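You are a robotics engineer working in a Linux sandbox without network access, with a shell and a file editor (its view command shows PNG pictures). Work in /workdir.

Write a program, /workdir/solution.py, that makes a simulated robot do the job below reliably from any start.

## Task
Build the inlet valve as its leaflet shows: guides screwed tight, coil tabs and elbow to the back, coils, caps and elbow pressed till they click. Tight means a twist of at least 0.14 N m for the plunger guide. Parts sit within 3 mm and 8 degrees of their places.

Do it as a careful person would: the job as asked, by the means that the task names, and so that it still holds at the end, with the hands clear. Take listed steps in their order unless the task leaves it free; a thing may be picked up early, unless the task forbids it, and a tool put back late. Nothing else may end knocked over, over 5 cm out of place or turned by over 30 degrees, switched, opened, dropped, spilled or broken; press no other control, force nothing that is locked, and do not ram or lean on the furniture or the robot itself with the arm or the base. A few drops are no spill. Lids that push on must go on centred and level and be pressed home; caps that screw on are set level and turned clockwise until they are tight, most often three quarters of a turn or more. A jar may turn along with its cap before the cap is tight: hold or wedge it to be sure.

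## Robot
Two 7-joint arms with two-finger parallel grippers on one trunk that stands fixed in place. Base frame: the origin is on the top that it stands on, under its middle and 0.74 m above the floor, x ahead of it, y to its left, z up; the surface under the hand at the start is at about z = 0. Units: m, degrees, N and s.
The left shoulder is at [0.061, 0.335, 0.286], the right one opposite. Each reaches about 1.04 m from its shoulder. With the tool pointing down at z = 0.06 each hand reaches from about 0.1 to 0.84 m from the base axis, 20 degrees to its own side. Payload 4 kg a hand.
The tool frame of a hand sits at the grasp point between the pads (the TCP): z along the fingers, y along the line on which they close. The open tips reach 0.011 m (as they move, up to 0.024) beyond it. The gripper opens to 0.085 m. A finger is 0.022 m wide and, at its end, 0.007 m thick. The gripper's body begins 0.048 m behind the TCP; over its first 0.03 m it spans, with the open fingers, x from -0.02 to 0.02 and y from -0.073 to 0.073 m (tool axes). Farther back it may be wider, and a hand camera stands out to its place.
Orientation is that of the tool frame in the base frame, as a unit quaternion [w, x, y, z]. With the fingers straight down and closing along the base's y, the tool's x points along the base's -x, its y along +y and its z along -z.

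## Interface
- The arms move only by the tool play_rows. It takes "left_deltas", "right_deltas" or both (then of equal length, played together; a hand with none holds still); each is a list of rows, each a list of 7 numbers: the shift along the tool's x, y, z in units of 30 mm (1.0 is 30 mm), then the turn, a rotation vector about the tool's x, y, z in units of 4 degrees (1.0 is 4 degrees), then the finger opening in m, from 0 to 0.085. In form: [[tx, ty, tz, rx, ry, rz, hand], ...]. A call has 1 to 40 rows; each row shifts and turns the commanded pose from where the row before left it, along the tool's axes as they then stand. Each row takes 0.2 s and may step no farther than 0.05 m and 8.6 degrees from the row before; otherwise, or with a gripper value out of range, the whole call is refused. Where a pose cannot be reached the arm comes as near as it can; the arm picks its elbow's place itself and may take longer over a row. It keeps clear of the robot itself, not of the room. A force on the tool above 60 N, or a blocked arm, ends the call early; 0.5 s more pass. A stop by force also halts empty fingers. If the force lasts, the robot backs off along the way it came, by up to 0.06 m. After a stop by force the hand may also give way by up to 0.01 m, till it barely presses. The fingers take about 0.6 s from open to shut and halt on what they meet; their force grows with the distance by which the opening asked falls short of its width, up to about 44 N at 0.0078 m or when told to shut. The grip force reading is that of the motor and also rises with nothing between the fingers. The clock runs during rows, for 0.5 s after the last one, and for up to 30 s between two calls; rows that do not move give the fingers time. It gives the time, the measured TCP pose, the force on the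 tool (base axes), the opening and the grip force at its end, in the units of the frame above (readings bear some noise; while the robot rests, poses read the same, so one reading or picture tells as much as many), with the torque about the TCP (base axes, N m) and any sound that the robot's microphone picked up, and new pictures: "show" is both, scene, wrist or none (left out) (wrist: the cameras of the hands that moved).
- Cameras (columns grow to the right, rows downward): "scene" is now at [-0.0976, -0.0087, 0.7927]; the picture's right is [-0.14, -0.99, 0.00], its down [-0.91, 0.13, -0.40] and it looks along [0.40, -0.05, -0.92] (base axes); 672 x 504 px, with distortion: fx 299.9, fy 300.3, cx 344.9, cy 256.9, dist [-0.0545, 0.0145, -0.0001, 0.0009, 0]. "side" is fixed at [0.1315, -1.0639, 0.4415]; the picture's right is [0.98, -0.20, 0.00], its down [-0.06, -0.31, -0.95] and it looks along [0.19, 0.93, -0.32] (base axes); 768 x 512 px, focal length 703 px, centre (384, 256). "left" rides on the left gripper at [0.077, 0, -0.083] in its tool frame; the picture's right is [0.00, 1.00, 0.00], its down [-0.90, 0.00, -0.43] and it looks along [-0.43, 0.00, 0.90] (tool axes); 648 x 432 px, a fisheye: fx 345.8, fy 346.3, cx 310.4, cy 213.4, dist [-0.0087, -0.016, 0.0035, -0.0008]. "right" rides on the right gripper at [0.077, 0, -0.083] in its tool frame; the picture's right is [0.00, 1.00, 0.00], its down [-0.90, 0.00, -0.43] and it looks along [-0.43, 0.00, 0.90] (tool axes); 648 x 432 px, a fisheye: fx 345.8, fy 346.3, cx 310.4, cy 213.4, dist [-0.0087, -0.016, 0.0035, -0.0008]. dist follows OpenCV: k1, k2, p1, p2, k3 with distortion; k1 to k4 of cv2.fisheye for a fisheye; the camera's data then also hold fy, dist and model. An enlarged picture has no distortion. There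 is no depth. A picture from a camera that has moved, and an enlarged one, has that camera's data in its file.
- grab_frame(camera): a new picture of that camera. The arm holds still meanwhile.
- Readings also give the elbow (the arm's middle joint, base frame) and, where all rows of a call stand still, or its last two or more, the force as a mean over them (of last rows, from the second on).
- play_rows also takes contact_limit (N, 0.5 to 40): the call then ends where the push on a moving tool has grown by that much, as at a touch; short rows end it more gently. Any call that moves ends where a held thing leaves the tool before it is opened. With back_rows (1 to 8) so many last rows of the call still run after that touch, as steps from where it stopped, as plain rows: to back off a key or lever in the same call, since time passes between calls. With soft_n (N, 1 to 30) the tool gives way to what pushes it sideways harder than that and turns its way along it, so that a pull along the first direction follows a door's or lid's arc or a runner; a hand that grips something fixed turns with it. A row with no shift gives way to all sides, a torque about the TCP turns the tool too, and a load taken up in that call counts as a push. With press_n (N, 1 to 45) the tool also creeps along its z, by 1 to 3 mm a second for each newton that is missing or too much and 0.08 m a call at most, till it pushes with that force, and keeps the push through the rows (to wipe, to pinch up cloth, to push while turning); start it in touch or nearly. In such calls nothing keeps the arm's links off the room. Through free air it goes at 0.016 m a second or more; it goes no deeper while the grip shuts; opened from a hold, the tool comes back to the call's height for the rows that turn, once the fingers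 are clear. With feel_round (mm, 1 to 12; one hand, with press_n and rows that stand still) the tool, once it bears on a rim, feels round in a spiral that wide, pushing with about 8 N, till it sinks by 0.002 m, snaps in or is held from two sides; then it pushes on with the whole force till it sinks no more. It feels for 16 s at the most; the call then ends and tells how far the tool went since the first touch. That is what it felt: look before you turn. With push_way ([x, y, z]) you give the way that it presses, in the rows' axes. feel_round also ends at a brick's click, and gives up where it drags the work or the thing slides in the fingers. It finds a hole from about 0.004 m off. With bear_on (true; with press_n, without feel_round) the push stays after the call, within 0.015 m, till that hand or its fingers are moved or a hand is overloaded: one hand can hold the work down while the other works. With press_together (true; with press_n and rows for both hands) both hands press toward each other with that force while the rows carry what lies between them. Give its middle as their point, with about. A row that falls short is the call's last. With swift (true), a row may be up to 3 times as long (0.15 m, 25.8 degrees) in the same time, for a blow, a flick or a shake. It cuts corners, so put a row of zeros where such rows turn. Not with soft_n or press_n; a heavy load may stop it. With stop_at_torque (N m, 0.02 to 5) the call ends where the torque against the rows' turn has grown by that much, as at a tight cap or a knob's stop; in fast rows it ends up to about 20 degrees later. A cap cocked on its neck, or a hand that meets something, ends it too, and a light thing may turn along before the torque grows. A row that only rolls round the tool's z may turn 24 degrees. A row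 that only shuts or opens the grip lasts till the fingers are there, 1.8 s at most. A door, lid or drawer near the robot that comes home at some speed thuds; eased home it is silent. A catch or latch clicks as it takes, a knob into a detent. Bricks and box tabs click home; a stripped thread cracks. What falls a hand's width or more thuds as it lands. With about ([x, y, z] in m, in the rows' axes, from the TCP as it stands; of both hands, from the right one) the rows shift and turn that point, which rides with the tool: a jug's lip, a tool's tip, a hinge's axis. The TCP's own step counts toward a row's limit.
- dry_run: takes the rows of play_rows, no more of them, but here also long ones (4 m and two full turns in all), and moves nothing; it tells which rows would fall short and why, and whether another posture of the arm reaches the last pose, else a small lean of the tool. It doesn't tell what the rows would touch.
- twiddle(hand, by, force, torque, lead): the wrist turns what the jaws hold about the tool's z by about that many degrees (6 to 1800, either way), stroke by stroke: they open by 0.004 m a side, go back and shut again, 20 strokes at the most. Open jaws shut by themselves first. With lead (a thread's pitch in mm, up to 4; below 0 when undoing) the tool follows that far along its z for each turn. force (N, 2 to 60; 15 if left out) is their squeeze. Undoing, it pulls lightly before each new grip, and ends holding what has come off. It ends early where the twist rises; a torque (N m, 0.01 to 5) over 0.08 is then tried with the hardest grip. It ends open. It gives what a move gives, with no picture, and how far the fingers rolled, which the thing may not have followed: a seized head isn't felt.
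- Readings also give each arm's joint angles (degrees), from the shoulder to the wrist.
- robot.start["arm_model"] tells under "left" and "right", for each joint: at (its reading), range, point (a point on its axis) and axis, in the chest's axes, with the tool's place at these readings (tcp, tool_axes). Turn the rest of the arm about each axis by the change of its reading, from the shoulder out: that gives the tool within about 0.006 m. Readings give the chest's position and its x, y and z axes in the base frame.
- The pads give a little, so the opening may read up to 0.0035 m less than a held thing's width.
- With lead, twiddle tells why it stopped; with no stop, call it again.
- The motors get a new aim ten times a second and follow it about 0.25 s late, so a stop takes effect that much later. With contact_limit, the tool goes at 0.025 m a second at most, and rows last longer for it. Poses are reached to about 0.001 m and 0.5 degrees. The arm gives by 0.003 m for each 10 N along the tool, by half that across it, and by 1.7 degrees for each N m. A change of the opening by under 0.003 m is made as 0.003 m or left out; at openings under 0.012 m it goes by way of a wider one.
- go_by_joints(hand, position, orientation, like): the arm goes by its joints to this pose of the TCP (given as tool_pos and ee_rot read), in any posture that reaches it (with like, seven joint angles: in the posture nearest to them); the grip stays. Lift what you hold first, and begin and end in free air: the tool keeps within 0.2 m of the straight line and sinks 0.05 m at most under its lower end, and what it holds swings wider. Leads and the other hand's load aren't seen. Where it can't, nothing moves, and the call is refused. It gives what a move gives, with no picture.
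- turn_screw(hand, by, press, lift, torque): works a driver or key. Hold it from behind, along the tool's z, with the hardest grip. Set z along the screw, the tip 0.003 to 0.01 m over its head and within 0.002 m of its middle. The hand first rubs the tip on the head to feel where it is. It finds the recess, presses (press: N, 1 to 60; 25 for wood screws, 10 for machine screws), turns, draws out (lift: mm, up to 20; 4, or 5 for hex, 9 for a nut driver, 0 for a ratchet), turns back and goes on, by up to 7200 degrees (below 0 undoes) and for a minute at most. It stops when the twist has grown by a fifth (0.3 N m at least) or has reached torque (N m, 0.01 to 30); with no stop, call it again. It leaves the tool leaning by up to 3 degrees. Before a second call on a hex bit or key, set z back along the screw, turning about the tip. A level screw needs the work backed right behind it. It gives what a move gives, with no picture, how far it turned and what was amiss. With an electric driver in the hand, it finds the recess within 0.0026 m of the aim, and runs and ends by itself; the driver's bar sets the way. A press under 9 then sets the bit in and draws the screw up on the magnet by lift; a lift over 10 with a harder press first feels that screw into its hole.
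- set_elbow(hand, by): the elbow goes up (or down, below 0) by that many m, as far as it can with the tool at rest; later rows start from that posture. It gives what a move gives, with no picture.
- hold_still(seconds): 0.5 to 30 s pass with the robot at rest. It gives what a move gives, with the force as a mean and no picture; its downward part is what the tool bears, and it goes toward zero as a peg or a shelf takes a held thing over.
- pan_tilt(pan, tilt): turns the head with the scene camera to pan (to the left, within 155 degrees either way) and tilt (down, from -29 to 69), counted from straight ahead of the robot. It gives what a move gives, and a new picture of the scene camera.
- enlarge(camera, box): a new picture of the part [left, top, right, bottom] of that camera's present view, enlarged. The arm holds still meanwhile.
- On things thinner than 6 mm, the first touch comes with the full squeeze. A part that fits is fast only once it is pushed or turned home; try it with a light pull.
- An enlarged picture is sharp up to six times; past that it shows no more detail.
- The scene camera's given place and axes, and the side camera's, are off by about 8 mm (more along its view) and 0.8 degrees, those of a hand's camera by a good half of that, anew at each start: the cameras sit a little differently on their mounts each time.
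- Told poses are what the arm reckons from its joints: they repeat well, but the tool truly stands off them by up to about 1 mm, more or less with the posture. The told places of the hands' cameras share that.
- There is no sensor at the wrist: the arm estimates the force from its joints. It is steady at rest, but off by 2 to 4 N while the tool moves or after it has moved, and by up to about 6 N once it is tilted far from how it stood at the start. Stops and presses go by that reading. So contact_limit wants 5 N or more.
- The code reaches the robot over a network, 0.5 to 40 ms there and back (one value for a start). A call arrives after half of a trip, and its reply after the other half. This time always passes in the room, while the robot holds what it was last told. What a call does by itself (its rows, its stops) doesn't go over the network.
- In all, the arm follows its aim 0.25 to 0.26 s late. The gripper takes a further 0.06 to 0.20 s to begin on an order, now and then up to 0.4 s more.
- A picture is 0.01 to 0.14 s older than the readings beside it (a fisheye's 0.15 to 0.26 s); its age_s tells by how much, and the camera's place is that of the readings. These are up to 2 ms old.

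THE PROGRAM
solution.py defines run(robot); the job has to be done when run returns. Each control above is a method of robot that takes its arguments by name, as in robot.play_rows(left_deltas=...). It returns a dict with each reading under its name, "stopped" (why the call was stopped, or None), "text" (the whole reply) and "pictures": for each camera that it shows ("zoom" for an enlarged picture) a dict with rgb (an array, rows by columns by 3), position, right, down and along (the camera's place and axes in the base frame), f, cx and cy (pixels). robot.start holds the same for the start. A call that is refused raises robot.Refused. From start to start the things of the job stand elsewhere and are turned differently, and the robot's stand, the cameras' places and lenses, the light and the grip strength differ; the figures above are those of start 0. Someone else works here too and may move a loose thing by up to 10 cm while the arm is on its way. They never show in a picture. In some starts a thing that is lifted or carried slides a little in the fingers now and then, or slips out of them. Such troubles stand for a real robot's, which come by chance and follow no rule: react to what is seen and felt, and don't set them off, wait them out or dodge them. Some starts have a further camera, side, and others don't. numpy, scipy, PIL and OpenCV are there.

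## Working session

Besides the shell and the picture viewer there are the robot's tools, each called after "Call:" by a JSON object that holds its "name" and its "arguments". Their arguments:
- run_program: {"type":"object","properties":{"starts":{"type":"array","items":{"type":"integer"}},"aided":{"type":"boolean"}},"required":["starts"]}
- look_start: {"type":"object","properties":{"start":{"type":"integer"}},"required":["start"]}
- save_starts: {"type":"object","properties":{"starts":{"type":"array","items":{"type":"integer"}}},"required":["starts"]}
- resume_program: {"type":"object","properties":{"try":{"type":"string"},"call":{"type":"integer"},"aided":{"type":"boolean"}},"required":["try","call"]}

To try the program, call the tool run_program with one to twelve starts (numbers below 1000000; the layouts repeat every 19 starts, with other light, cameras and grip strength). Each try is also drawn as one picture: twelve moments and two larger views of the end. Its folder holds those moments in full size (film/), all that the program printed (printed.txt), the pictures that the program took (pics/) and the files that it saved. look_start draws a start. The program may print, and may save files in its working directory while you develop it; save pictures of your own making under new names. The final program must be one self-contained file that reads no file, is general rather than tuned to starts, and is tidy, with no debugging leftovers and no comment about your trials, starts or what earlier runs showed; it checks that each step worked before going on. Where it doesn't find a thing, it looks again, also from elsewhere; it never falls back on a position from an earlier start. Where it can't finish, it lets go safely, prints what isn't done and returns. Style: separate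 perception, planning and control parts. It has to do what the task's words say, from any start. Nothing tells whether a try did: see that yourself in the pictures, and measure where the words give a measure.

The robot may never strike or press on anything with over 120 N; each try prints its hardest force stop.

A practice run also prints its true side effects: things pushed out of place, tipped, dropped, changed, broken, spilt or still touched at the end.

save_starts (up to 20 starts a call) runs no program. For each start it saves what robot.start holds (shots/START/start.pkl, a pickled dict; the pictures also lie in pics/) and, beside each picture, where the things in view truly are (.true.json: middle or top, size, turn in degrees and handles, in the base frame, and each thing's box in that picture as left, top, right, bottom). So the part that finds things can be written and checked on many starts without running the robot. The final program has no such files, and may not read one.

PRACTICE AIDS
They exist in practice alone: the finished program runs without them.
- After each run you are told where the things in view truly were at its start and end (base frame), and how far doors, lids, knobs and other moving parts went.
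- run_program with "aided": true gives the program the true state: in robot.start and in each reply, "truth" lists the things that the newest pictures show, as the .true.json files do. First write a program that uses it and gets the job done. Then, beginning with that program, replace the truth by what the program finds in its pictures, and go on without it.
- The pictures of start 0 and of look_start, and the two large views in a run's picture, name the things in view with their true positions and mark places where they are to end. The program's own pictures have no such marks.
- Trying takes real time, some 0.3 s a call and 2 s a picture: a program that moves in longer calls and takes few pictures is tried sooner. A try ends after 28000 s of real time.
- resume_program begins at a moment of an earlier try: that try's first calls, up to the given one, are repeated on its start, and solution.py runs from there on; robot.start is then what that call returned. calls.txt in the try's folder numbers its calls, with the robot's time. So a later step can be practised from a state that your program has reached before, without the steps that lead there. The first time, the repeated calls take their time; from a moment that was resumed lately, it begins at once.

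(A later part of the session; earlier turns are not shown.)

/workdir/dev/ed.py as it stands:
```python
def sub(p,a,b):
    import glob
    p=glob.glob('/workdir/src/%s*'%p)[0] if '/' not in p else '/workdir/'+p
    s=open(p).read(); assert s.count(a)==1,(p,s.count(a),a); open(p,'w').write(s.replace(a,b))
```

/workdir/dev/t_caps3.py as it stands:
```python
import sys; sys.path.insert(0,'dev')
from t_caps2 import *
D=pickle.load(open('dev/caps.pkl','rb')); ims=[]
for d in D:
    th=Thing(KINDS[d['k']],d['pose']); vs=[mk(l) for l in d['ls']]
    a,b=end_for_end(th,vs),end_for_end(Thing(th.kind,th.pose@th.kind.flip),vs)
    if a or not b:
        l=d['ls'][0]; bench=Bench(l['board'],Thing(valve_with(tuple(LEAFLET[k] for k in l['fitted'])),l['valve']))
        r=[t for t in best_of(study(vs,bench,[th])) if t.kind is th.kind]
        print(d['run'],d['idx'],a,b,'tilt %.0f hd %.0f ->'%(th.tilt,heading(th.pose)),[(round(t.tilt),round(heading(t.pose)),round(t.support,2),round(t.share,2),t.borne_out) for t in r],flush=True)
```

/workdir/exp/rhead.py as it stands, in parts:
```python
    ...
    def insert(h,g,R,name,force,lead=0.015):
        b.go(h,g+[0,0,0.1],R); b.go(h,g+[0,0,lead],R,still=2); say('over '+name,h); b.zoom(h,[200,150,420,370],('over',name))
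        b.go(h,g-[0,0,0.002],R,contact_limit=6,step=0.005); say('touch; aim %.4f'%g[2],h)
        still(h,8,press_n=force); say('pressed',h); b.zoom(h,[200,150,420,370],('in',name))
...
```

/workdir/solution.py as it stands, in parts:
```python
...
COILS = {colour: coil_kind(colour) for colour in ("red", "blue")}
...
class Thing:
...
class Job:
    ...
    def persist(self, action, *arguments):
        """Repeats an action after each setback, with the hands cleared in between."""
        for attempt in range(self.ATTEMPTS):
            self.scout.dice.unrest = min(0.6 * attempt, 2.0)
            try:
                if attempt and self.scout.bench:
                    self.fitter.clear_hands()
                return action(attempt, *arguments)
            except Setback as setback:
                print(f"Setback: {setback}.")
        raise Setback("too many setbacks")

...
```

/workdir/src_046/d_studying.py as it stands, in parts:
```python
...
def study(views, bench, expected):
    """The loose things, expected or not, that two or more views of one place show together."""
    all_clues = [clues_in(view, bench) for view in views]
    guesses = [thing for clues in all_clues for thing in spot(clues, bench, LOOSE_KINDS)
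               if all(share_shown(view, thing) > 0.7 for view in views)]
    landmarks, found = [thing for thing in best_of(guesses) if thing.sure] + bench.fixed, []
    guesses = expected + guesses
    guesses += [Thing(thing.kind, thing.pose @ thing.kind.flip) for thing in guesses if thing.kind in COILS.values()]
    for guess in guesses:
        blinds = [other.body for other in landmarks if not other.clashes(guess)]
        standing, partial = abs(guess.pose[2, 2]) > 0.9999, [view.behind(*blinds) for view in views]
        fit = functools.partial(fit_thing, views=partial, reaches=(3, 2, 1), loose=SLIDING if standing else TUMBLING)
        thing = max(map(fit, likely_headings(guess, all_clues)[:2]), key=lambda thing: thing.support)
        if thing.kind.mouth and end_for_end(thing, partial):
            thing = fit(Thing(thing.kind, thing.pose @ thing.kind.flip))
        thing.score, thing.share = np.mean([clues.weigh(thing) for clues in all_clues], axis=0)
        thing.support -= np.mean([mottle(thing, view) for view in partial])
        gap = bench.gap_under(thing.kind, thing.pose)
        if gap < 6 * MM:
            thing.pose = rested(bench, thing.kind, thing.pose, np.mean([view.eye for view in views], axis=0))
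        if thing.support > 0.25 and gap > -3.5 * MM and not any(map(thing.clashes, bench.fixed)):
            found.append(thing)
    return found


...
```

```bash
cd /workdir && sed -n 1,264p src/f_plans.py; cat build.sh; python3 -m pyflakes lib.py 2>&1 | head
```

```text
# ======================================================================================
# Planning, part 2: how to take a part, where to put it, and how to reach it in the valve
# ======================================================================================

# The hand camera's line of sight to the pads.
SIGHT = Cloud(np.linspace(CAMERA_ON_TOOL[:3, 3], (0.02, 0, 0), 24))


@dataclasses.dataclass(eq=False)
class Plan:
    """How an arm takes a thing and where it puts it."""

    arm: "Arm"
    thing: Thing
    grip: np.ndarray            # the tool's pose in the thing's frame
    width: float
    opening: float
    goal: np.ndarray            # the thing's pose when it is let go
    release: float
    final: bool                 # whether the goal is in the valve
    cost: float


def tightness(gap):
    """What it costs to pass something by so little."""
    return np.where(gap > 0.8 * MM, 2 * ramp(gap, 3 * MM, 0.5 * MM) ** 2, np.inf)


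def room_for(poses, width, obstacles, own):
    """The best opening for a hand that comes down to each pose and shuts on a width, and what that costs."""
    def gaps(opening, chosen, heights, obstacles):
        stack = np.vstack([raised(poses[chosen], z * MM) for z in heights])
        return hand_cloud(opening).clearance(stack, obstacles, 4 * MM).reshape(len(heights), -1).min(0)

    shut = tightness(gaps(width, slice(None), [0], obstacles))
    openings, costs = np.zeros(len(poses)), np.full(len(poses), np.inf)
    for spare, penalty in ((16 * MM, 0.0), (10 * MM, 0.4), (6.5 * MM, 1.0)):
        chosen = np.flatnonzero(costs > shut + penalty)
        if len(chosen):
            cost = np.maximum(shut[chosen], tightness(gaps(width + spare, chosen, range(0, 40, 7), obstacles + own)))
            openings[chosen[cost + penalty < costs[chosen]]] = width + spare
            costs[chosen] = np.minimum(costs[chosen], cost + penalty)
    return openings, costs + 0.7 * (SIGHT.clearance(poses, obstacles, 4 * MM) < 3 * MM)


def clears_itself(kind, grips, width):
    """Whether the pads can shut without the hand meeting any other part of the thing."""
    hand, own = hand_cloud(width + 2 * MM), [(kind.model, np.eye(4))]
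    return np.minimum(hand.clearance(grips, own, MM), hand.clearance(grips @ shift(z=MM), own, MM)) > 0.3 * MM


@functools.lru_cache(maxsize=None)
def pinch_frame(hold, sign, approach):
    """The tool's axes at the middle of a hold, turned about the closing line by the approach."""
    closing = sign * np.array(hold.closing or (0, 1, 0), float)
    down = -UP if abs(closing[2]) < 0.5 else np.array([1.0, 0, 0])
    return frame(np.array([np.cross(closing, down), closing, down]).T, hold.contacts.mean(0)) @ turn("y", approach)


@functools.lru_cache(maxsize=400)
def pinches(kind, hold, sign, approach):
    """Tool poses in the part's frame that put the pads on a hold from one direction, and their costs."""
    tip = tip_reach(hold.width)
    grips = pinch_frame(hold, sign, approach) @ shifts(
        [(x * MM, 0, depth * MM - tip) for x in range(-16, 17, 2) for depth in range(-12, 16)])
    contacts = carry(inverse(grips), hold.contacts)
    covered = (np.abs(contacts[..., 0]) < PAD_HALF_WIDTH - MM) & (np.abs(contacts[..., 2] - tip + 18 * MM) < 17.5 * MM)
    count = covered.sum(-1)
    off_centre = np.abs((contacts[..., 0] * covered).sum(-1)) / np.maximum(count, 1) / PAD_HALF_WIDTH
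    costs = 4 * ramp(count, min(12, len(hold.contacts)), 2) ** 2 + ramp(count, 22, 6) + off_centre
    usable = count >= 3
    usable[usable] = clears_itself(kind, grips[usable], hold.width)
    return grips[usable], costs[usable]


@dataclasses.dataclass(eq=False)
class Destination:
    """Poses, alike but for place and heading, at which a thing may be let go; and what each costs."""

    goals: np.ndarray
    costs: np.ndarray
    most_lean: float
    final: bool


def directions(hold, pose):
    """The ways from which a hold may be taken: a spin about the thing's z axis, a side and an approach."""
    if hold.closing is not None:
        return itertools.product([0], (1, -1), range(-180, 180, 5))
    if abs(pose[2, 2]) > 0.99:
        return itertools.product(range(0, 360, 15), [1], range(-180, 180, 10))
    spins = [uphill(pose) + flip + roll for flip in (0, 180) for roll in (-28, -14, 0, 14, 28)]
    return itertools.product(spins, [1], range(-180, 180, 5))


def finger_costs(bench, kind, pose, destination, width, grips):
    """What it costs that the fingers come near the thing on their way down, or near the valve in the end."""
    tips = np.array([(x, y, tip_reach(width)) for x in np.linspace(-1, 1, 5) * PAD_HALF_WIDTH
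                     for y in (width / 2 + MM, width / 2 + 6 * MM)])
    costs = np.zeros(len(grips))
    if destination.final:
        in_valve = inverse(bench.valve.pose) @ destination.goals[0] @ grips
        costs += tightness(bench.valve.kind.model.distance(carry(in_valve, tips)).min(1))
    if abs(pose[2, 2]) < 0.99:
        edges = np.vstack([tips[[1, -1]] - back * MM * UP for back in (0, 8, 16, 24)])
        falling = inverse(pose) @ np.stack([raised(pose @ grips, z * MM) for z in range(0, 37, 6)])
        costs += 3 * ramp(kind.model.distance(carry(falling, edges)).min((0, 2)), 4 * MM, 0) ** 2
    return costs


def grasps(bench, kind, pose, destination):
    """Grips, widths and costs for each direction from which a thing can be taken and also put down.

    Beside the best grip there is a higher one, for where the hand is short of room.
    """
    goal, found = destination.goals[0], []
    for hold in kind.holds:
        hand = hand_cloud(hold.width + 6 * MM)
        for spin, sign, approach in directions(hold, pose):
            axes = turns("z", spin) @ pinch_frame(hold, sign, approach)
            here, there = pose @ axes, goal @ axes
            slope = max(abs(here[2, 1]), abs(there[2, 1]))
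            if slope > 0.5 or here[2, 2] > -0.24 or there[2, 2] > -np.cos(np.radians(destination.most_lean + 3)):
                continue
            grips, costs = pinches(kind, hold, sign, approach)
            grips = turns("z", spin) @ grips
            costs = costs + hold.cost + 3 * slope
            for owner, tool, level in ((pose, here, kind.model.lowest(pose)), (goal, there, BOARD_TOP)):
                costs += tightness(hand.lowest(tool) + (owner @ grips)[:, 2, 3] - tool[2, 3] - level)
                costs += 0.3 * (lean(tool) > 4) + (lean(tool) / 70) ** 3
            heights = (pose @ grips)[:, 2, 3]
            for _ in range(2):
                tried = np.argsort(costs)[:min(120, np.isfinite(costs).sum())]
                if not len(tried):
                    break
                totals = costs[tried] + finger_costs(bench, kind, pose, destination, hold.width, grips[tried])
                best = tried[totals.argmin()]
                if np.isfinite(totals.min()) and (kind.round or clears_itself(kind, grips[[best]], hold.width)[0]):
                    end_on = ramp(angle_between(camera_place(grips[best]) - kind.model.bounds[0], UP), 28, 10)
                    found.append((grips[best], hold.width, totals.min() + end_on))
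                costs = np.where(heights > heights[best] + 5 * MM, costs + 0.5, np.inf)
    return [np.array(column) for column in zip(*found)] or [np.zeros((0, 4, 4)), np.zeros(0), np.zeros(0)]


def outlook(arms, bench, kind, poses, destination):
    """Roughly what it will cost to bring a thing from each of these poses on to a destination."""
    all_grips, widths, all_costs = grasps(bench, kind, poses[0], destination)
    best = np.full(len(poses), np.inf)
    for width in set(widths):
        chosen = np.flatnonzero(widths == width)[np.argsort(all_costs[widths == width])[:24]]
        grips = all_grips[chosen]
        costs = all_costs[chosen] + room_for(poses[0] @ grips, width, [], [(kind.model, poses[0])])[1]
        for arm in arms:
            onward = (arm.kinematics.strain(destination.goals[::5] @ grips[:, None]) + destination.costs[::5]).min(1)
            total = costs + onward + arm.kinematics.strain(poses[:, None] @ grips)
            for choice in np.argsort(total, axis=1).T[:3]:
                cost = total[np.arange(len(poses)), choice]
                better = np.flatnonzero(cost < best - 0.3)
                room = room_for(poses[better] @ grips[choice[better]], width, bench.obstacles(arm.side), [])[1]
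                best[better] = np.minimum(best[better], cost[better] + room)
    return best


def plan_move(arm, bench, thing, choices, destination, dice, ceiling):
    """The best way for one arm to bring a thing to a destination for less than the ceiling, or None."""
    grips, widths, costs = choices
    picks, places = thing.pose @ grips, destination.goals @ grips[:, None]
    swing = np.abs(wrapped(heading(places @ turn("z", 90)) - heading(picks @ turn("z", 90))[:, None]))
    total = ((costs + dice(len(costs)) + arm.kinematics.strain(picks))[:, None] + arm.kinematics.strain(places)
             + destination.costs + dice(len(destination.costs)) + swing / 400 + 0.5 * arm.parked)
    obstacles, own = bench.obstacles(arm.side), [(thing.kind.model, thing.pose)]
    openings, releases = np.full(len(picks), -1.0), np.full(total.shape, -1.0)
    for _ in range(40):
        rows, columns = np.unravel_index(np.argsort(total, axis=None)[:32], total.shape)
        if releases[rows[0], columns[0]] >= 0 or total[rows[0], columns[0]] >= ceiling:
            break
        for width in set(widths[rows]):
            fresh = np.unique(rows[(openings[rows] < 0) & (widths[rows] == width)])
            if len(fresh):
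                openings[fresh], extra = room_for(picks[fresh], width, obstacles, own)
                total[fresh] += extra[:, None]
            fresh = (releases[rows, columns] < 0) & (widths[rows] == width) & (total[rows, columns] < ceiling)
            if fresh.any():
                pairs = rows[fresh], columns[fresh]
                releases[pairs], extra = room_for(places[pairs], width, obstacles, [])
                total[pairs] += extra
    total[releases < 0] = np.inf
    row, column = np.unravel_index(total.argmin(), total.shape)
    if total[row, column] >= ceiling:
        return None
    return Plan(arm, thing, grips[row], widths[row], openings[row], destination.goals[column],
                releases[row, column], destination.final, total[row, column])


def free_spots(bench, thing):
    """Roomy spots on the board, spread out, best near the thing's way to the valve; and their costs."""
    spots = carry(bench.board, np.array([(x, y, BOARD_TOP) for x in np.arange(-0.12, 0.11, 0.02)
                                         for y in np.arange(-0.3, 0.31, 0.02)]))
    room = np.min([other.kind.model.distance(carry(inverse(other.pose), spots + 10 * MM * UP))
                   for other in bench.things], axis=0)
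    costs = np.where(room > thing.radius + 5 * MM, 2 * ramp(room, 75 * MM, 25 * MM), np.inf)
    costs += np.linalg.norm(spots - thing.middle, axis=1) + np.linalg.norm(spots - bench.valve.middle, axis=1)
    for place in bench.shunned:
        costs += 5 * (np.linalg.norm((spots - place)[:, :2], axis=1) < 50 * MM)
    chosen = []
    for index in np.argsort(costs):
        if all(np.linalg.norm(spots[index] - spots[i]) > 70 * MM for i in chosen):
            chosen.append(index)
    return spots[chosen[:10]], costs[chosen[:10]] - costs.min()


def resting_poses(kind, spots, tilt, spin):
    """Poses at each of the spots and at all headings in which a thing just touches the board."""
    pose = turn("y", tilt) @ turn("z", spin) @ shifts(-kind.model.bounds[0])
    poses = turns("z", range(0, 360, 20)) @ raised(pose, -kind.model.lowest(pose))
    return (shifts(spots)[:, None] @ poses).reshape(-1, 4, 4)


def stations(thing):
    """The (tilt, spin, cost) of each rest in which a thing may be put down on its way, the handiest first."""
    kind, own_spin = thing.kind, 180 - uphill(thing.pose)
    found = [(*kind.rests[0], kind.unsteady), (*kind.rests[1], 0)]
    if thing.tilt > 170 and not kind.reversible:
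        found.append((*kind.rests[2], 5))
    if thing.tilt > 5 and not (kind.round and abs(thing.tilt - kind.rests[1][0]) < 10):
        found.append((thing.tilt, own_spin, 3))
    return [(tilt, own_spin if kind.round else spin, cost) for tilt, spin, cost in found]


def destinations(arms, bench, thing, step, reluctance):
    """A thing's home, and then its stations on the board, each with the cost of going on to an earlier one."""
    kind = thing.kind
    homes = bench.valve.pose @ step.home @ turns("z", range(0, 360, 15) if kind.round else [0])
    found = [Destination(homes, np.zeros(len(homes)), step.lean, True)]
    yield found[0]
    spots, spot_costs = free_spots(bench, thing)
    for tilt, spin, cost in stations(thing):
        settled = resting_poses(kind, spots, tilt, spin)
        onward = np.min([outlook(arms, bench, kind, settled, later) for later in found], axis=0)
        costs = np.repeat(spot_costs, len(settled) // len(spots)) + reluctance + cost + onward
        released = resting_poses(kind, spots, tilt or min(kind.righting, thing.tilt), spin)
        found.append(Destination(released, costs, 73, False))
        yield found[-1]


def plan_next(arms, bench, thing, step, dice, reluctance, due=True):
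    """The best next move for a thing: into the valve if it is due, or onto the board in a handy pose; or None.

    dice(count) gives small random costs, and reluctance is what a further move is taken to cost.
    """
    kind, bench, best = thing.kind, bench.without(thing), None
    readings = [thing, dataclasses.replace(thing, pose=thing.pose @ kind.flip)] if kind.reversible else [thing]
    for rank, destination in enumerate(destinations(arms, bench, thing, step, reluctance), 1):
        for reading in readings if due or not destination.final else ():
            choices = grasps(bench, kind, reading.pose, destination)
            for arm in sorted(arms, key=lambda arm: arm.parked) if len(choices[0]) else ():
                best = plan_move(arm, bench, reading, choices, destination, dice, best.cost if best else np.inf) or best
        if best and best.cost < reluctance * rank + 1.5:
            break
    return best


#!/bin/sh
# build.sh            -> solution.py (final form)
# build.sh dev/x.py   -> solution.py with the dev file(s) appended
cd /workdir
cat src/0_head.py src/[a-z]_*.py > lib.py
cat lib.py "$@" > solution.py
python3 -c "import ast;ast.parse(open('solution.py').read())" && wc -l solution.py
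python3.13: No module named pyflakes
```

```bash
cd /workdir && python3 - <<'E'
import sys,re; sys.path.insert(0,'dev')
from ed import sub
p='src/d_studying.py'; s=open(p).read(); s=re.sub(r'(?<![.\w])partial\b','masked',s); open(p,'w').write(s)
sub('d_stud','''    guesses = expected + guesses
    guesses += [Thing(thing.kind, thing.pose @ thing.kind.flip) for thing in guesses if thing.kind in COILS.values()]
    for guess in guesses:
''','''    upended = [Thing(thing.kind, thing.pose @ thing.kind.flip) for thing in expected + guesses
               if thing.kind in COILS.values()]     # a coil looks much the same either way up
    for guess in expected + guesses + upended:
''')
sub('j_job','''            except Setback as setback:
                print(f"Setback: {setback}.")
''','''            except (Setback, ValueError, cv2.error) as setback:     # a blank picture may upset a fit
                print(f"Setback: {setback}.")
''')
E
grep -n "masked" src/d_studying.py; sh build.sh; awk 'length>120' solution.py; grep -n -i "open(\|pickle\|truth\|debug\|TODO\|start [0-9]\|trial" solution.py; python3 - <<'E'
import ast,re
s=open('/workdir/solution.py').read(); t=ast.parse(s)
names=[n.name for n in ast.walk(t) if isinstance(n,(ast.FunctionDef,ast.ClassDef))]+[x.id for n in t.body if isinstance(n,ast.Assign) for tg in n.targets for x in ast.walk(tg) if isinstance(x,ast.Name)]
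print('unused:',[n for n in set(names) if len(re.findall(r'\b%s\b'%n,s))<2 and not n.startswith('__')])
E
python3 dev/t_caps3.py | wc -l; rm -rf src_047; cp -r src src_047; md5sum solution.py
```

```text
68:        standing, masked = abs(guess.pose[2, 2]) > 0.9999, [view.behind(*blinds) for view in views]
69:        fit = functools.partial(fit_thing, views=masked, reaches=(3, 2, 1), loose=SLIDING if standing else TUMBLING)
71:        if thing.kind.mouth and end_for_end(thing, masked):
74:        thing.support -= np.mean([mottle(thing, view) for view in masked])
167:    masked, all_clues = [view.behind(rest) for view in views], [] if step.kind.round else list(map(Clues, views))
170:        part = max((fit_thing(start, masked, (2.5, 1.5, 1), SEATED) for start in starts), key=lambda fit: fit.support)
2707 solution.py
unused: []
16
b17de66ddeb20a4872593349062d0dff  solution.py
```

Call:
{"name": "run_program", "arguments": {"starts": [365,366,368,369,370,373,375,376]}}

```text
start 365: the program ran to its end; ended at 1828 s after 958 calls; force stops 0; side effects: none; picture: runs/047_start365/film.png
truly, at the start (base frame, m): valve diaphragm middle [0.174, 0.175, 0.013], turned -89.0 degrees; steel plunger middle [0.233, 0.069, 0.026], turned 141.0 degrees; filter screen middle [0.331, 0.229, 0.021], turned 74.0 degrees; valve diaphragm middle [0.288, -0.344, 0.019], turned 66.0 degrees; steel plunger middle [0.37, 0.022, 0.026], turned -159.0 degrees; filter screen middle [0.425, -0.195, 0.021], turned 79.0 degrees; plunger guide middle [0.141, 0.248, 0.014], turned 127.0 degrees; red coil middle [0.15, -0.217, 0.016], turned 119.0 degrees; red dust cap middle [0.14, -0.09, 0.017], turned -8.0 degrees; plunger guide middle [0.144, -0.42, 0.014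], turned 152.0 degrees; blue coil middle [0.406, -0.034, 0.027], turned -59.0 degrees; blue dust cap middle [0.365, -0.392, 0.028], turned -89.0 degrees; outlet elbow middle [0.399, 0.122, 0.02], turned 131.0 degrees; valve leaflet middle [0.615, -0.328, 0.133], turned -91.0 degrees; valve job board middle [0.341, -0.08, 0.017], turned -90.0 degrees; valve body middle [0.271, -0.08, 0.034], turned -90.0 degrees
truly, at the end (base frame, m): valve diaphragm middle [0.288, -0.046, 0.059], turned -50.0 degrees; steel plunger middle [0.288, -0.114, 0.073], turned 141.0 degrees; filter screen middle [0.239, -0.113, 0.055], turned 74.0 degrees; valve diaphragm middle [0.287, -0.114, 0.059], turned 16.0 degrees; steel plunger middle [0.288, -0.046, 0.073], turned -158.0 degrees; filter screen middle [0.239, -0.046, 0.055], turned 80.0 degrees; plunger guide middle [0.288, -0.046, 0.078], turned -79.0 degrees; red coil middle [0.296, -0.046, 0.086], turned -89.0 degrees; red dust cap middle [0.24, -0.046, 0.052], turned -8.0 degrees; plunger guide middle [0.288, -0.114, 0.078], turned -30.0 degrees; blue coil middle [0.296, -0.114, 0.086], turned -90.0 degrees; blue dust cap middle [0.24, -0.114, 0.052], turned -88.0 degrees; outlet elbow middle [0.331, -0.08, 0.052], turned -91.0 degrees
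Setback: the diaphragm is not where it was.
The valve is built.

start 366: the program ran to its end; ended at 1962 s after 1040 calls; force stops 0; side effects: none; picture: runs/047_start366/film.png
truly, at the start (base frame, m): valve diaphragm middle [0.192, -0.206, 0.019], turned 35.0 degrees; steel plunger middle [0.155, -0.209, 0.015], turned 81.0 degrees; filter screen middle [0.399, 0.028, 0.021], turned -121.0 degrees; valve diaphragm middle [0.375, -0.212, 0.019], turned 109.0 degrees; steel plunger middle [0.311, 0.27, 0.026], turned 65.0 degrees; filter screen middle [0.376, -0.31, 0.021], turned -121.0 degrees; plunger guide middle [0.165, 0.014, 0.018], turned -115.0 degrees; red coil middle [0.147, -0.396, 0.016], turned 150.0 degrees; red dust cap middle [0.152, -0.014, 0.017], turned -90.0 degrees; plunger guide middle [0.137, -0.134, 0.014], turned -160.0 degrees; blue coil middle [0.365, 0.203, 0.027], turned 127.0 degrees; blue dust cap middle [0.346, -0.395, 0.028], turned 136.0 degrees; outlet elbow middle [0.374, 0.138, 0.02], turned -44.0 degrees; valve leaflet middle [0.617, -0.347, 0.133], turned -92.0 degrees; valve job board middle [0.341, -0.08, 0.017], turned -90.0 degrees; valve body middle [0.271, -0.08, 0.034], turned -90.0 degrees
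truly, at the end (base frame, m): valve diaphragm middle [0.285, -0.046, 0.059], turned 38.0 degrees; steel plunger middle [0.285, -0.046, 0.073], turned 80.0 degrees; filter screen middle [0.237, -0.047, 0.055], turned -118.0 degrees; valve diaphragm middle [0.287, -0.114, 0.059], turned 109.0 degrees; steel plunger middle [0.287, -0.114, 0.073], turned -159.0 degrees; filter screen middle [0.239, -0.114, 0.055], turned -119.0 degrees; plunger guide middle [0.287, -0.113, 0.078], turned 58.0 degrees; red coil middle [0.294, -0.045, 0.086], turned -88.0 degrees; red dust cap middle [0.238, -0.046, 0.052], turned -90.0 degrees; plunger guide middle [0.286, -0.045, 0.078], turned 32.0 degrees; blue coil middle [0.295, -0.113, 0.086], turned -89.0 degrees; blue dust cap middle [0.239, -0.114, 0.052], turned 137.0 degrees; outlet elbow middle [0.33, -0.078, 0.052], turned -87.0 degrees
The valve is built.

start 368: the program ran to its end; ended at 1653 s after 874 calls; force stops 0; side effects: none; picture: runs/047_start368/film.png
truly, at the start (base frame, m): valve diaphragm middle [0.13, -0.019, 0.008], turned -164.0 degrees; steel plunger middle [0.222, -0.263, 0.026], turned -127.0 degrees; filter screen middle [0.407, -0.013, 0.021], turned -130.0 degrees; valve diaphragm middle [0.372, -0.312, 0.019], turned 12.0 degrees; steel plunger middle [0.462, 0.063, 0.026], turned -178.0 degrees; filter screen middle [0.335, -0.221, 0.021], turned -47.0 degrees; plunger guide middle [0.142, 0.199, 0.014], turned -152.0 degrees; red coil middle [0.152, -0.342, 0.016], turned -139.0 degrees; red dust cap middle [0.185, 0.253, 0.028], turned -115.0 degrees; plunger guide middle [0.138, -0.16, 0.014], turned -109.0 degrees; blue coil middle [0.386, 0.165, 0.027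], turned 41.0 degrees; blue dust cap middle [0.287, -0.396, 0.028], turned 113.0 degrees; outlet elbow middle [0.376, -0.071, 0.02], turned -106.0 degrees; valve leaflet middle [0.621, -0.342, 0.133], turned -91.0 degrees; valve job board middle [0.341, -0.08, 0.017], turned -90.0 degrees; valve body middle [0.271, -0.08, 0.034], turned -90.0 degrees
truly, at the end (base frame, m): valve diaphragm middle [0.287, -0.045, 0.059], turned -163.0 degrees; steel plunger middle [0.286, -0.114, 0.073], turned -129.0 degrees; filter screen middle [0.407, -0.013, 0.021], turned -130.0 degrees; valve diaphragm middle [0.286, -0.114, 0.059], turned 15.0 degrees; steel plunger middle [0.287, -0.045, 0.073], turned -178.0 degrees; filter screen middle [0.335, -0.221, 0.021], turned -47.0 degrees; plunger guide middle [0.287, -0.046, 0.078], turned 170.0 degrees; red coil middle [0.152, -0.342, 0.016], turned -139.0 degrees; red dust cap middle [0.185, 0.253, 0.028], turned -115.0 degrees; plunger guide middle [0.287, -0.114, 0.078], turned 130.0 degrees; blue coil middle [0.387, 0.165, 0.027], turned 41.0 degrees; blue dust cap middle [0.287, -0.396, 0.028], turned 113.0 degrees; outlet elbow middle [0.33, -0.079, 0.052], turned -89.0 degrees
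Setback: the guide did not come up.
Setback: the right arm does not reach its goal.
Setback: the right arm does not reach its goal.
Setback: the right arm does not reach its goal.
Setback: the right arm does not reach its goal.
Setback: the right arm does not reach its goal.
Setback: the right arm does not reach its goal.
Setback: the right arm does not reach its goal.
Setback: the right arm does not reach its goal.
Giving up: too many setbacks.
Not done: red coil (red seat), blue coil (blue seat), screen (red inlet), screen (blue inlet), red cap (red inlet), blue cap (blue inlet)

start 369: the program ran to its end; ended at 1683 s after 890 calls; force stops 0; side effects: none; picture: runs/047_start369/film.png
truly, at the start (base frame, m): valve diaphragm middle [0.165, 0.018, 0.008], turned 85.0 degrees; steel plunger middle [0.242, 0.151, 0.026], turned -154.0 degrees; filter screen middle [0.379, 0.18, 0.021], turned 97.0 degrees; valve diaphragm middle [0.305, -0.319, 0.019], turned -45.0 degrees; steel plunger middle [0.375, 0.289, 0.026], turned -74.0 degrees; filter screen middle [0.385, -0.225, 0.021], turned 177.0 degrees; plunger guide middle [0.183, 0.133, 0.018], turned 87.0 degrees; red coil middle [0.197, -0.36, 0.027], turned 44.0 degrees; red dust cap middle [0.149, 0.273, 0.017], turned -166.0 degrees; plunger guide middle [0.255, -0.273, 0.025], turned 112.0 degrees; blue coil middle [0.38, -0.048, 0.027], turned -83.0 degrees; blue dust cap middle [0.381, -0.287, 0.028], turned 69.0 degrees; outlet elbow middle [0.358, 0.013, 0.02], turned -105.0 degrees; valve leaflet middle [0.611, -0.3, 0.133], turned -90.0 degrees; valve job board middle [0.341, -0.03, 0.017], turned -90.0 degrees; valve body middle [0.271, -0.03, 0.034], turned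 -90.0 degrees
truly, at the end (base frame, m): valve diaphragm middle [0.288, 0.004, 0.059], turned 85.0 degrees; steel plunger middle [0.287, -0.065, 0.073], turned -153.0 degrees; filter screen middle [0.239, 0.004, 0.056], turned 96.0 degrees; valve diaphragm middle [0.287, -0.065, 0.059], turned -46.0 degrees; steel plunger middle [0.288, 0.004, 0.073], turned -76.0 degrees; filter screen middle [0.239, -0.064, 0.056], turned 176.0 degrees; plunger guide middle [0.287, -0.064, 0.078], turned -6.0 degrees; red coil middle [0.296, 0.004, 0.086], turned -90.0 degrees; red dust cap middle [0.239, 0.004, 0.052], turned -165.0 degrees; plunger guide middle [0.287, 0.004, 0.078], turned -115.0 degrees; blue coil middle [0.295, -0.064, 0.086], turned -90.0 degrees; blue dust cap middle [0.239, -0.064, 0.052], turned 69.0 degrees; outlet elbow middle [0.331, -0.031, 0.052], turned -92.0 degrees
The valve is built.

start 370: the program ran to its end; ended at 2280 s after 1222 calls; force stops 0; side effects: none; picture: runs/047_start370/film.png
truly, at the start (base frame, m): valve diaphragm middle [0.16, 0.251, 0.009], turned 105.0 degrees; steel plunger middle [0.165, -0.104, 0.004], turned 88.0 degrees; filter screen middle [0.319, 0.173, 0.021], turned 77.0 degrees; valve diaphragm middle [0.379, -0.171, 0.019], turned 169.0 degrees; steel plunger middle [0.336, 0.236, 0.026], turned -64.0 degrees; filter screen middle [0.417, -0.066, 0.021], turned -169.0 degrees; plunger guide middle [0.165, 0.313, 0.014], turned -125.0 degrees; red coil middle [0.155, -0.031, 0.016], turned -38.0 degrees; red dust cap middle [0.144, 0.175, 0.016], turned 101.0 degrees; plunger guide middle [0.175, -0.299, 0.021], turned -179.0 degrees; blue coil middle [0.416, 0.093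, 0.027], turned 167.0 degrees; blue dust cap middle [0.388, -0.26, 0.028], turned 43.0 degrees; outlet elbow middle [0.374, 0.297, 0.02], turned 171.0 degrees; valve leaflet middle [0.611, -0.25, 0.133], turned -90.0 degrees; valve job board middle [0.341, 0.02, 0.017], turned -90.0 degrees; valve body middle [0.271, 0.02, 0.034], turned -90.0 degrees
truly, at the end (base frame, m): valve diaphragm middle [0.288, 0.054, 0.059], turned -8.0 degrees; steel plunger middle [0.287, -0.014, 0.073], turned 102.0 degrees; filter screen middle [0.24, -0.015, 0.055], turned 77.0 degrees; valve diaphragm middle [0.287, -0.014, 0.059], turned -171.0 degrees; steel plunger middle [0.288, 0.054, 0.073], turned -63.0 degrees; filter screen middle [0.239, 0.053, 0.055], turned -169.0 degrees; plunger guide middle [0.287, 0.054, 0.078], turned 36.0 degrees; red coil middle [0.296, 0.054, 0.086], turned -90.0 degrees; red dust cap middle [0.239, 0.054, 0.052], turned -179.0 degrees; plunger guide middle [0.287, -0.014, 0.078], turned 78.0 degrees; blue coil middle [0.296, -0.014, 0.086], turned -91.0 degrees; blue dust cap middle [0.239, -0.014, 0.052], turned 43.0 degrees; outlet elbow middle [0.331, 0.019, 0.052], turned -92.0 degrees
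Setback: the right hand was stopped on its way up: stopped in row 3 (right hand): the held thing left the tool; the commanded pose is now the measured one.
Setback: the plunger is not where it was.
Setback: the left arm was stopped on its way: stopped (left hand): the held thing left the tool; the commanded pose is now the measured one.
The valve is built.

start 373: the program ran to its end; ended at 1969 s after 1040 calls; force stops 0; side effects: none; picture: runs/047_start373/film.png
truly, at the start (base frame, m): valve diaphragm middle [0.162, 0.03, 0.008], turned 114.0 degrees; steel plunger middle [0.185, -0.119, 0.026], turned 150.0 degrees; filter screen middle [0.369, 0.045, 0.021], turned 10.0 degrees; valve diaphragm middle [0.363, -0.157, 0.019], turned -68.0 degrees; steel plunger middle [0.356, 0.006, 0.026], turned -131.0 degrees; filter screen middle [0.389, -0.083, 0.021], turned 107.0 degrees; plunger guide middle [0.229, 0.205, 0.025], turned 135.0 degrees; red coil middle [0.288, -0.089, 0.027], turned -85.0 degrees; red dust cap middle [0.14, 0.267, 0.017], turned -27.0 degrees; plunger guide middle [0.108, -0.236, 0.014], turned -69.0 degrees; blue coil middle [0.381, 0.26, 0.027], turned -8.0 degrees; blue dust cap middle [0.366, -0.217, 0.028], turned -113.0 degrees; outlet elbow middle [0.407, 0.163, 0.02], turned -61.0 degrees; valve leaflet middle [0.617, -0.274, 0.133], turned -89.0 degrees; valve job board middle [0.341, 0.02, 0.017], turned -90.0 degrees; valve body middle [0.271, 0.02, 0.034], turned -90.0 degrees
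truly, at the end (base frame, m): valve diaphragm middle [0.288, 0.054, 0.059], turned 116.0 degrees; steel plunger middle [0.288, 0.054, 0.073], turned 150.0 degrees; filter screen middle [0.239, 0.053, 0.055], turned 12.0 degrees; valve diaphragm middle [0.287, -0.014, 0.059], turned -68.0 degrees; steel plunger middle [0.288, -0.013, 0.073], turned -129.0 degrees; filter screen middle [0.239, -0.014, 0.055], turned 106.0 degrees; plunger guide middle [0.287, -0.014, 0.078], turned -114.0 degrees; red coil middle [0.296, 0.054, 0.086], turned -87.0 degrees; red dust cap middle [0.239, 0.054, 0.052], turned -27.0 degrees; plunger guide middle [0.287, 0.054, 0.078], turned -147.0 degrees; blue coil middle [0.296, -0.014, 0.086], turned -90.0 degrees; blue dust cap middle [0.239, -0.014, 0.052], turned -114.0 degrees; outlet elbow middle [0.331, 0.02, 0.052], turned -90.0 degrees
The valve is built.

start 375: the program ran to its end; ended at 1688 s after 889 calls; force stops 0; side effects: none; picture: runs/047_start375/film.png
truly, at the start (base frame, m): valve diaphragm middle [0.205, 0.102, 0.019], turned -77.0 degrees; steel plunger middle [0.154, 0.092, 0.015], turned -60.0 degrees; filter screen middle [0.4, 0.16, 0.021], turned -17.0 degrees; valve diaphragm middle [0.332, -0.359, 0.019], turned 77.0 degrees; steel plunger middle [0.319, 0.055, 0.026], turned 93.0 degrees; filter screen middle [0.31, -0.279, 0.021], turned -166.0 degrees; plunger guide middle [0.15, 0.172, 0.014], turned -16.0 degrees; red coil middle [0.152, -0.17, 0.016], turned -66.0 degrees; red dust cap middle [0.263, 0.257, 0.028], turned 152.0 degrees; plunger guide middle [0.161, -0.037, 0.014], turned 106.0 degrees; blue coil middle [0.427, -0.079, 0.027], turned 168.0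 degrees; blue dust cap middle [0.413, -0.17, 0.028], turned 107.0 degrees; outlet elbow middle [0.424, 0.011, 0.02], turned -37.0 degrees; valve leaflet middle [0.611, -0.35, 0.133], turned -90.0 degrees; valve body middle [0.271, -0.08, 0.034], turned -90.0 degrees; valve job board middle [0.341, -0.08, 0.017], turned -90.0 degrees
truly, at the end (base frame, m): valve diaphragm middle [0.286, -0.114, 0.059], turned -75.0 degrees; steel plunger middle [0.286, -0.046, 0.073], turned -59.0 degrees; filter screen middle [0.239, -0.046, 0.055], turned -17.0 degrees; valve diaphragm middle [0.286, -0.046, 0.059], turned 76.0 degrees; steel plunger middle [0.286, -0.114, 0.073], turned 113.0 degrees; filter screen middle [0.239, -0.114, 0.055], turned -164.0 degrees; plunger guide middle [0.287, -0.046, 0.078], turned 105.0 degrees; red coil middle [0.295, -0.046, 0.086], turned -90.0 degrees; red dust cap middle [0.239, -0.046, 0.052], turned 92.0 degrees; plunger guide middle [0.287, -0.114, 0.078], turned -62.0 degrees; blue coil middle [0.295, -0.114, 0.086], turned -91.0 degrees; blue dust cap middle [0.239, -0.114, 0.052], turned 107.0 degrees; outlet elbow middle [0.33, -0.08, 0.052], turned -90.0 degrees
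Setback: the screen (red inlet) is not at home.
The valve is built.

start 376: the program ran to its end; ended at 1925 s after 1028 calls; force stops 0; side effects: none; picture: runs/047_start376/film.png
truly, at the start (base frame, m): valve diaphragm middle [0.202, 0.117, 0.019], turned 168.0 degrees; steel plunger middle [0.261, -0.342, 0.026], turned -158.0 degrees; filter screen middle [0.465, 0.048, 0.021], turned 48.0 degrees; valve diaphragm middle [0.287, -0.384, 0.019], turned -44.0 degrees; steel plunger middle [0.416, -0.119, 0.026], turned 121.0 degrees; filter screen middle [0.331, -0.198, 0.021], turned 2.0 degrees; plunger guide middle [0.128, 0.153, 0.014], turned 159.0 degrees; red coil middle [0.142, -0.309, 0.013], turned 107.0 degrees; red dust cap middle [0.212, 0.24, 0.028], turned -92.0 degrees; plunger guide middle [0.175, -0.417, 0.018], turned -20.0 degrees; blue coil middle [0.408, -0.05, 0.027], turned -59.0 degrees; blue dust cap middle [0.424, -0.158, 0.028], turned 176.0 degrees; outlet elbow middle [0.386, 0.135, 0.02], turned -38.0 degrees; valve leaflet middle [0.611, -0.35, 0.133], turned -90.0 degrees; valve job board middle [0.341, -0.08, 0.017], turned -90.0 degrees; valve body middle [0.271, -0.08, 0.034], turned -90.0 degrees
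truly, at the end (base frame, m): valve diaphragm middle [0.287, -0.115, 0.059], turned 156.0 degrees; steel plunger middle [0.288, -0.046, 0.073], turned -159.0 degrees; filter screen middle [0.239, -0.114, 0.055], turned 47.0 degrees; valve diaphragm middle [0.288, -0.046, 0.059], turned -45.0 degrees; steel plunger middle [0.288, -0.115, 0.073], turned 120.0 degrees; filter screen middle [0.24, -0.046, 0.055], turned 2.0 degrees; plunger guide middle [0.287, -0.046, 0.078], turned -112.0 degrees; red coil middle [0.296, -0.046, 0.086], turned -90.0 degrees; red dust cap middle [0.239, -0.046, 0.052], turned -77.0 degrees; plunger guide middle [0.287, -0.114, 0.078], turned 129.0 degrees; blue coil middle [0.295, -0.114, 0.086], turned -91.0 degrees; blue dust cap middle [0.239, -0.114, 0.052], turned 176.0 degrees; outlet elbow middle [0.331, -0.081, 0.052], turned -92.0 degrees
Setback: the red coil did not come up.
The valve is built.
```

```bash
cd /workdir && ls runs/047_start368 && cat runs/047_start368/printed.txt && head -3 runs/047_start368/calls.txt | cut -c1-300; wc -l runs/047_start368/calls.txt; sed -n '600,875p' runs/047_start368/calls.txt | cut -c1-110 | awk '{printf "%s | ", $0; if (NR%3==0) print ""}' | head -100; cat dev/res.py
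```

```text
calls.txt
film
film.png
pics
printed.txt
solution.py
Setback: the guide did not come up.
Setback: the right arm does not reach its goal.
Setback: the right arm does not reach its goal.
Setback: the right arm does not reach its goal.
Setback: the right arm does not reach its goal.
Setback: the right arm does not reach its goal.
Setback: the right arm does not reach its goal.
Setback: the right arm does not reach its goal.
Setback: the right arm does not reach its goal.
Giving up: too many setbacks.
Not done: red coil (red seat), blue coil (blue seat), screen (red inlet), screen (blue inlet), red cap (red inlet), blue cap (blue inlet)
1 3.0 s go_by_joints
2 6.5 s go_by_joints
3 8.9 s go_by_joints
857 runs/047_start368/calls.txt
600 1126.0 s go_by_joints | 601 1129.0 s play_rows | 602 1131.8 s go_by_joints | 
603 1134.6 s go_by_joints | 604 1137.3 s go_by_joints | 605 1139.9 s go_by_joints | 
606 1145.3 s play_rows | 607 1145.3 s enlarge | 608 1147.3 s play_rows | 
609 1147.3 s enlarge | 610 1149.0 s play_rows | 611 1149.9 s play_rows | 
612 1150.8 s play_rows | 613 1153.1 s play_rows | 614 1154.5 s play_rows | 
615 1156.2 s play_rows | 616 1157.4 s play_rows | 617 1160.1 s go_by_joints | 
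618 1162.7 s go_by_joints | 619 1165.3 s go_by_joints | 620 1167.6 s go_by_joints | 
621 1169.9 s go_by_joints | 622 1171.8 s go_by_joints | 623 1173.5 s go_by_joints | 
624 1173.5 s enlarge | 625 1175.8 s go_by_joints | 626 1178.1 s go_by_joints | 
627 1178.1 s enlarge | 628 1182.0 s play_rows | 629 1183.6 s go_by_joints | 
630 1184.5 s play_rows | 631 1184.5 s enlarge | 632 1185.5 s play_rows | 
633 1186.4 s play_rows | 634 1189.3 s play_rows | 635 1190.5 s play_rows | 
636 1191.8 s play_rows | 637 1192.9 s play_rows | 638 1195.4 s go_by_joints | 
639 1197.7 s go_by_joints | 640 1200.1 s go_by_joints | 641 1202.5 s go_by_joints | 
642 1205.4 s play_rows | 643 1205.4 s enlarge | 644 1206.5 s play_rows | 
645 1208.7 s play_rows | 646 1209.8 s play_rows | 647 1211.5 s play_rows | 
648 1214.3 s go_by_joints | 649 1217.0 s go_by_joints | 650 1219.7 s go_by_joints | 
651 1219.7 s enlarge | 652 1221.9 s go_by_joints | 653 1224.0 s go_by_joints | 
654 1226.0 s go_by_joints | 655 1226.0 s enlarge | 656 1228.8 s play_rows | 
657 1231.4 s go_by_joints | 658 1231.4 s enlarge | 659 1232.4 s play_rows | 
660 1235.3 s play_rows | 661 1236.7 s play_rows | 662 1238.0 s play_rows | 
663 1239.1 s play_rows | 664 1240.1 s play_rows | 665 1241.8 s go_by_joints | 
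666 1243.3 s play_rows | 667 1243.3 s enlarge | 668 1244.6 s play_rows | 
669 1245.5 s play_rows | 670 1246.4 s play_rows | 671 1251.1 s play_rows | 
672 1251.1 s enlarge | 673 1252.6 s play_rows | 674 1254.3 s play_rows | 
675 1256.3 s play_rows | 676 1258.9 s go_by_joints | 677 1259.0 s enlarge | 
678 1260.3 s play_rows | 679 1261.2 s play_rows | 680 1262.1 s play_rows | 
681 1265.2 s play_rows | 682 1266.3 s play_rows | 683 1269.7 s play_rows | 
684 1332.4 s twiddle | 685 1354.0 s twiddle | 686 1355.1 s play_rows | 
687 1356.4 s play_rows | 688 1357.8 s play_rows | 689 1359.7 s go_by_joints | 
690 1359.8 s enlarge | 691 1361.0 s play_rows | 692 1362.0 s play_rows | 
693 1362.9 s play_rows | 694 1363.8 s play_rows | 695 1367.9 s play_rows | 
696 1368.8 s play_rows | 697 1370.4 s play_rows | 698 1373.0 s play_rows | 
699 1374.1 s play_rows | 700 1375.4 s play_rows | 701 1376.3 s play_rows | 
702 1377.2 s play_rows | 703 1379.0 s play_rows | 704 1381.0 s play_rows | 
705 1382.1 s play_rows | 706 1383.0 s play_rows | 707 1383.9 s play_rows | 
708 1385.7 s play_rows | 709 1387.3 s play_rows | 710 1388.4 s play_rows | 
711 1389.7 s play_rows | 712 1390.6 s play_rows | 713 1391.5 s play_rows | 
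714 1393.3 s play_rows | 715 1394.7 s play_rows | 716 1395.8 s play_rows | 
717 1396.7 s play_rows | 718 1397.6 s play_rows | 719 1398.8 s play_rows | 
720 1400.6 s play_rows | 721 1401.7 s play_rows | 722 1402.6 s play_rows | 
723 1403.5 s play_rows | 724 1404.4 s play_rows | 725 1406.2 s play_rows | 
726 1407.6 s play_rows | 727 1408.7 s play_rows | 728 1410.2 s play_rows | 
729 1412.7 s go_by_joints | 730 1412.7 s enlarge | 731 1415.2 s go_by_joints | 
732 1417.3 s go_by_joints | 733 1417.3 s enlarge | 734 1420.8 s go_by_joints | 
735 1420.8 s enlarge | 736 1422.6 s go_by_joints | 737 1424.3 s go_by_joints | 
738 1424.3 s enlarge | 739 1429.0 s play_rows | 740 1431.7 s play_rows | 
741 1433.3 s play_rows | 742 1436.2 s play_rows | 743 1437.0 s play_rows | 
744 1440.1 s play_rows | 745 1445.1 s go_by_joints | 746 1446.7 s go_by_joints | 
747 1448.2 s go_by_joints | 748 1448.2 s enlarge | 749 1449.9 s go_by_joints | 
750 1451.6 s go_by_joints | 751 1451.6 s enlarge | 752 1455.3 s play_rows | 
753 1458.0 s play_rows | 754 1458.7 s play_rows | 755 1460.5 s play_rows | 
756 1463.2 s go_by_joints | 757 1465.0 s go_by_joints | 758 1465.0 s enlarge | 
759 1467.0 s go_by_joints | 760 1468.9 s go_by_joints | 761 1468.9 s enlarge | 
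762 1472.7 s play_rows | 763 1475.6 s play_rows | 764 1476.3 s play_rows | 
765 1477.8 s play_rows | 766 1479.1 s go_by_joints | 767 1479.1 s enlarge | 
768 1481.3 s go_by_joints | 769 1483.4 s go_by_joints | 770 1483.4 s enlarge | 
771 1487.1 s play_rows | 772 1489.1 s go_by_joints | 773 1491.2 s play_rows | 
774 1494.4 s play_rows | 775 1497.9 s go_by_joints | 776 1499.3 s play_rows | 
777 1500.4 s play_rows | 778 1502.7 s go_by_joints | 779 1504.8 s go_by_joints | 
780 1506.5 s go_by_joints | 781 1508.4 s go_by_joints | 782 1511.1 s play_rows | 
783 1511.8 s play_rows | 784 1512.8 s play_rows | 785 1514.4 s go_by_joints | 
786 1514.4 s enlarge | 787 1516.5 s go_by_joints | 788 1518.3 s go_by_joints | 
789 1518.3 s enlarge | 790 1522.9 s play_rows | 791 1524.7 s go_by_joints | 
792 1527.1 s play_rows | 793 1530.7 s play_rows | 794 1531.8 s play_rows | 
795 1537.4 s go_by_joints | 796 1538.3 s go_by_joints | 797 1539.5 s go_by_joints | 
798 1540.7 s go_by_joints | 799 1542.4 s go_by_joints | 800 1544.2 s go_by_joints | 
801 1547.0 s play_rows | 802 1547.7 s play_rows | 803 1548.6 s play_rows | 
804 1550.6 s go_by_joints | 805 1550.7 s enlarge | 806 1553.2 s go_by_joints | 
807 1555.5 s go_by_joints | 808 1555.5 s enlarge | 809 1560.1 s play_rows | 
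810 1562.0 s go_by_joints | 811 1564.9 s play_rows | 812 1565.7 s play_rows | 
813 1569.1 s play_rows | 814 1572.9 s go_by_joints | 815 1574.5 s go_by_joints | 
816 1574.5 s enlarge | 817 1576.5 s go_by_joints | 818 1578.3 s go_by_joints | 
819 1578.4 s enlarge | 820 1583.3 s play_rows | 821 1585.2 s go_by_joints | 
822 1587.1 s go_by_joints | 823 1589.1 s play_rows | 824 1590.8 s play_rows | 
825 1593.8 s play_rows | 826 1595.3 s play_rows | 827 1598.7 s go_by_joints | 
828 1600.3 s go_by_joints | 829 1602.0 s go_by_joints | 830 1603.7 s go_by_joints | 
831 1605.6 s go_by_joints | 832 1608.3 s play_rows | 833 1609.0 s play_rows | 
834 1610.0 s play_rows | 835 1611.7 s go_by_joints | 836 1611.7 s enlarge | 
837 1613.4 s go_by_joints | 838 1615.1 s go_by_joints | 839 1615.1 s enlarge | 
840 1620.3 s play_rows | 841 1622.4 s go_by_joints | 842 1624.5 s play_rows | 
843 1628.1 s play_rows | 844 1629.2 s play_rows | 845 1633.4 s go_by_joints | 
846 1634.9 s play_rows | 847 1636.2 s play_rows | 848 1637.1 s play_rows | 
849 1639.5 s go_by_joints | 850 1641.1 s go_by_joints | 851 1642.7 s go_by_joints | 
852 1644.6 s go_by_joints | 853 1647.4 s play_rows | 854 1648.1 s play_rows | 
855 1649.0 s play_rows | 856 1651.0 s go_by_joints | 857 1653.4 s go_by_joints | 


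# ---- resume helper ----
FIRST, LAST = 6, 8
def resumed(job):
    sc = job.scout; sc.fitted = tuple(LEAFLET[:FIRST]); job.done.update(sc.fitted); job.begun.update(sc.fitted); NOW['job'] = job
    fv, cal = G['find_valve'], G['calibrate']
    G['find_valve'] = lambda v, k, *a: fv(v, valve_with(sc.fitted), *a)
    def cal2(views, valve):
        r = cal(views, valve)
        if r: r[1].kind = valve_with(sc.fitted)
        return r
    G['calibrate'] = cal2
    for arm in sc.arms: arm.opening = float(arm.reading('width'))
    job.persist(lambda attempt: sc.get_bearings())
    for step in LEAFLET[FIRST:LAST]: job.persist(job.do, step)
Job.run = resumed
logged_run = run
def run(robot):
    say(list(robot.start), list(robot.start['pictures']))
    for camera in ('left', 'right', 'scene'):
        if camera not in robot.start['pictures']:
            robot.start['pictures'][camera] = robot.grab_frame(camera=camera)['pictures'][camera]
    logged_run(robot)
```

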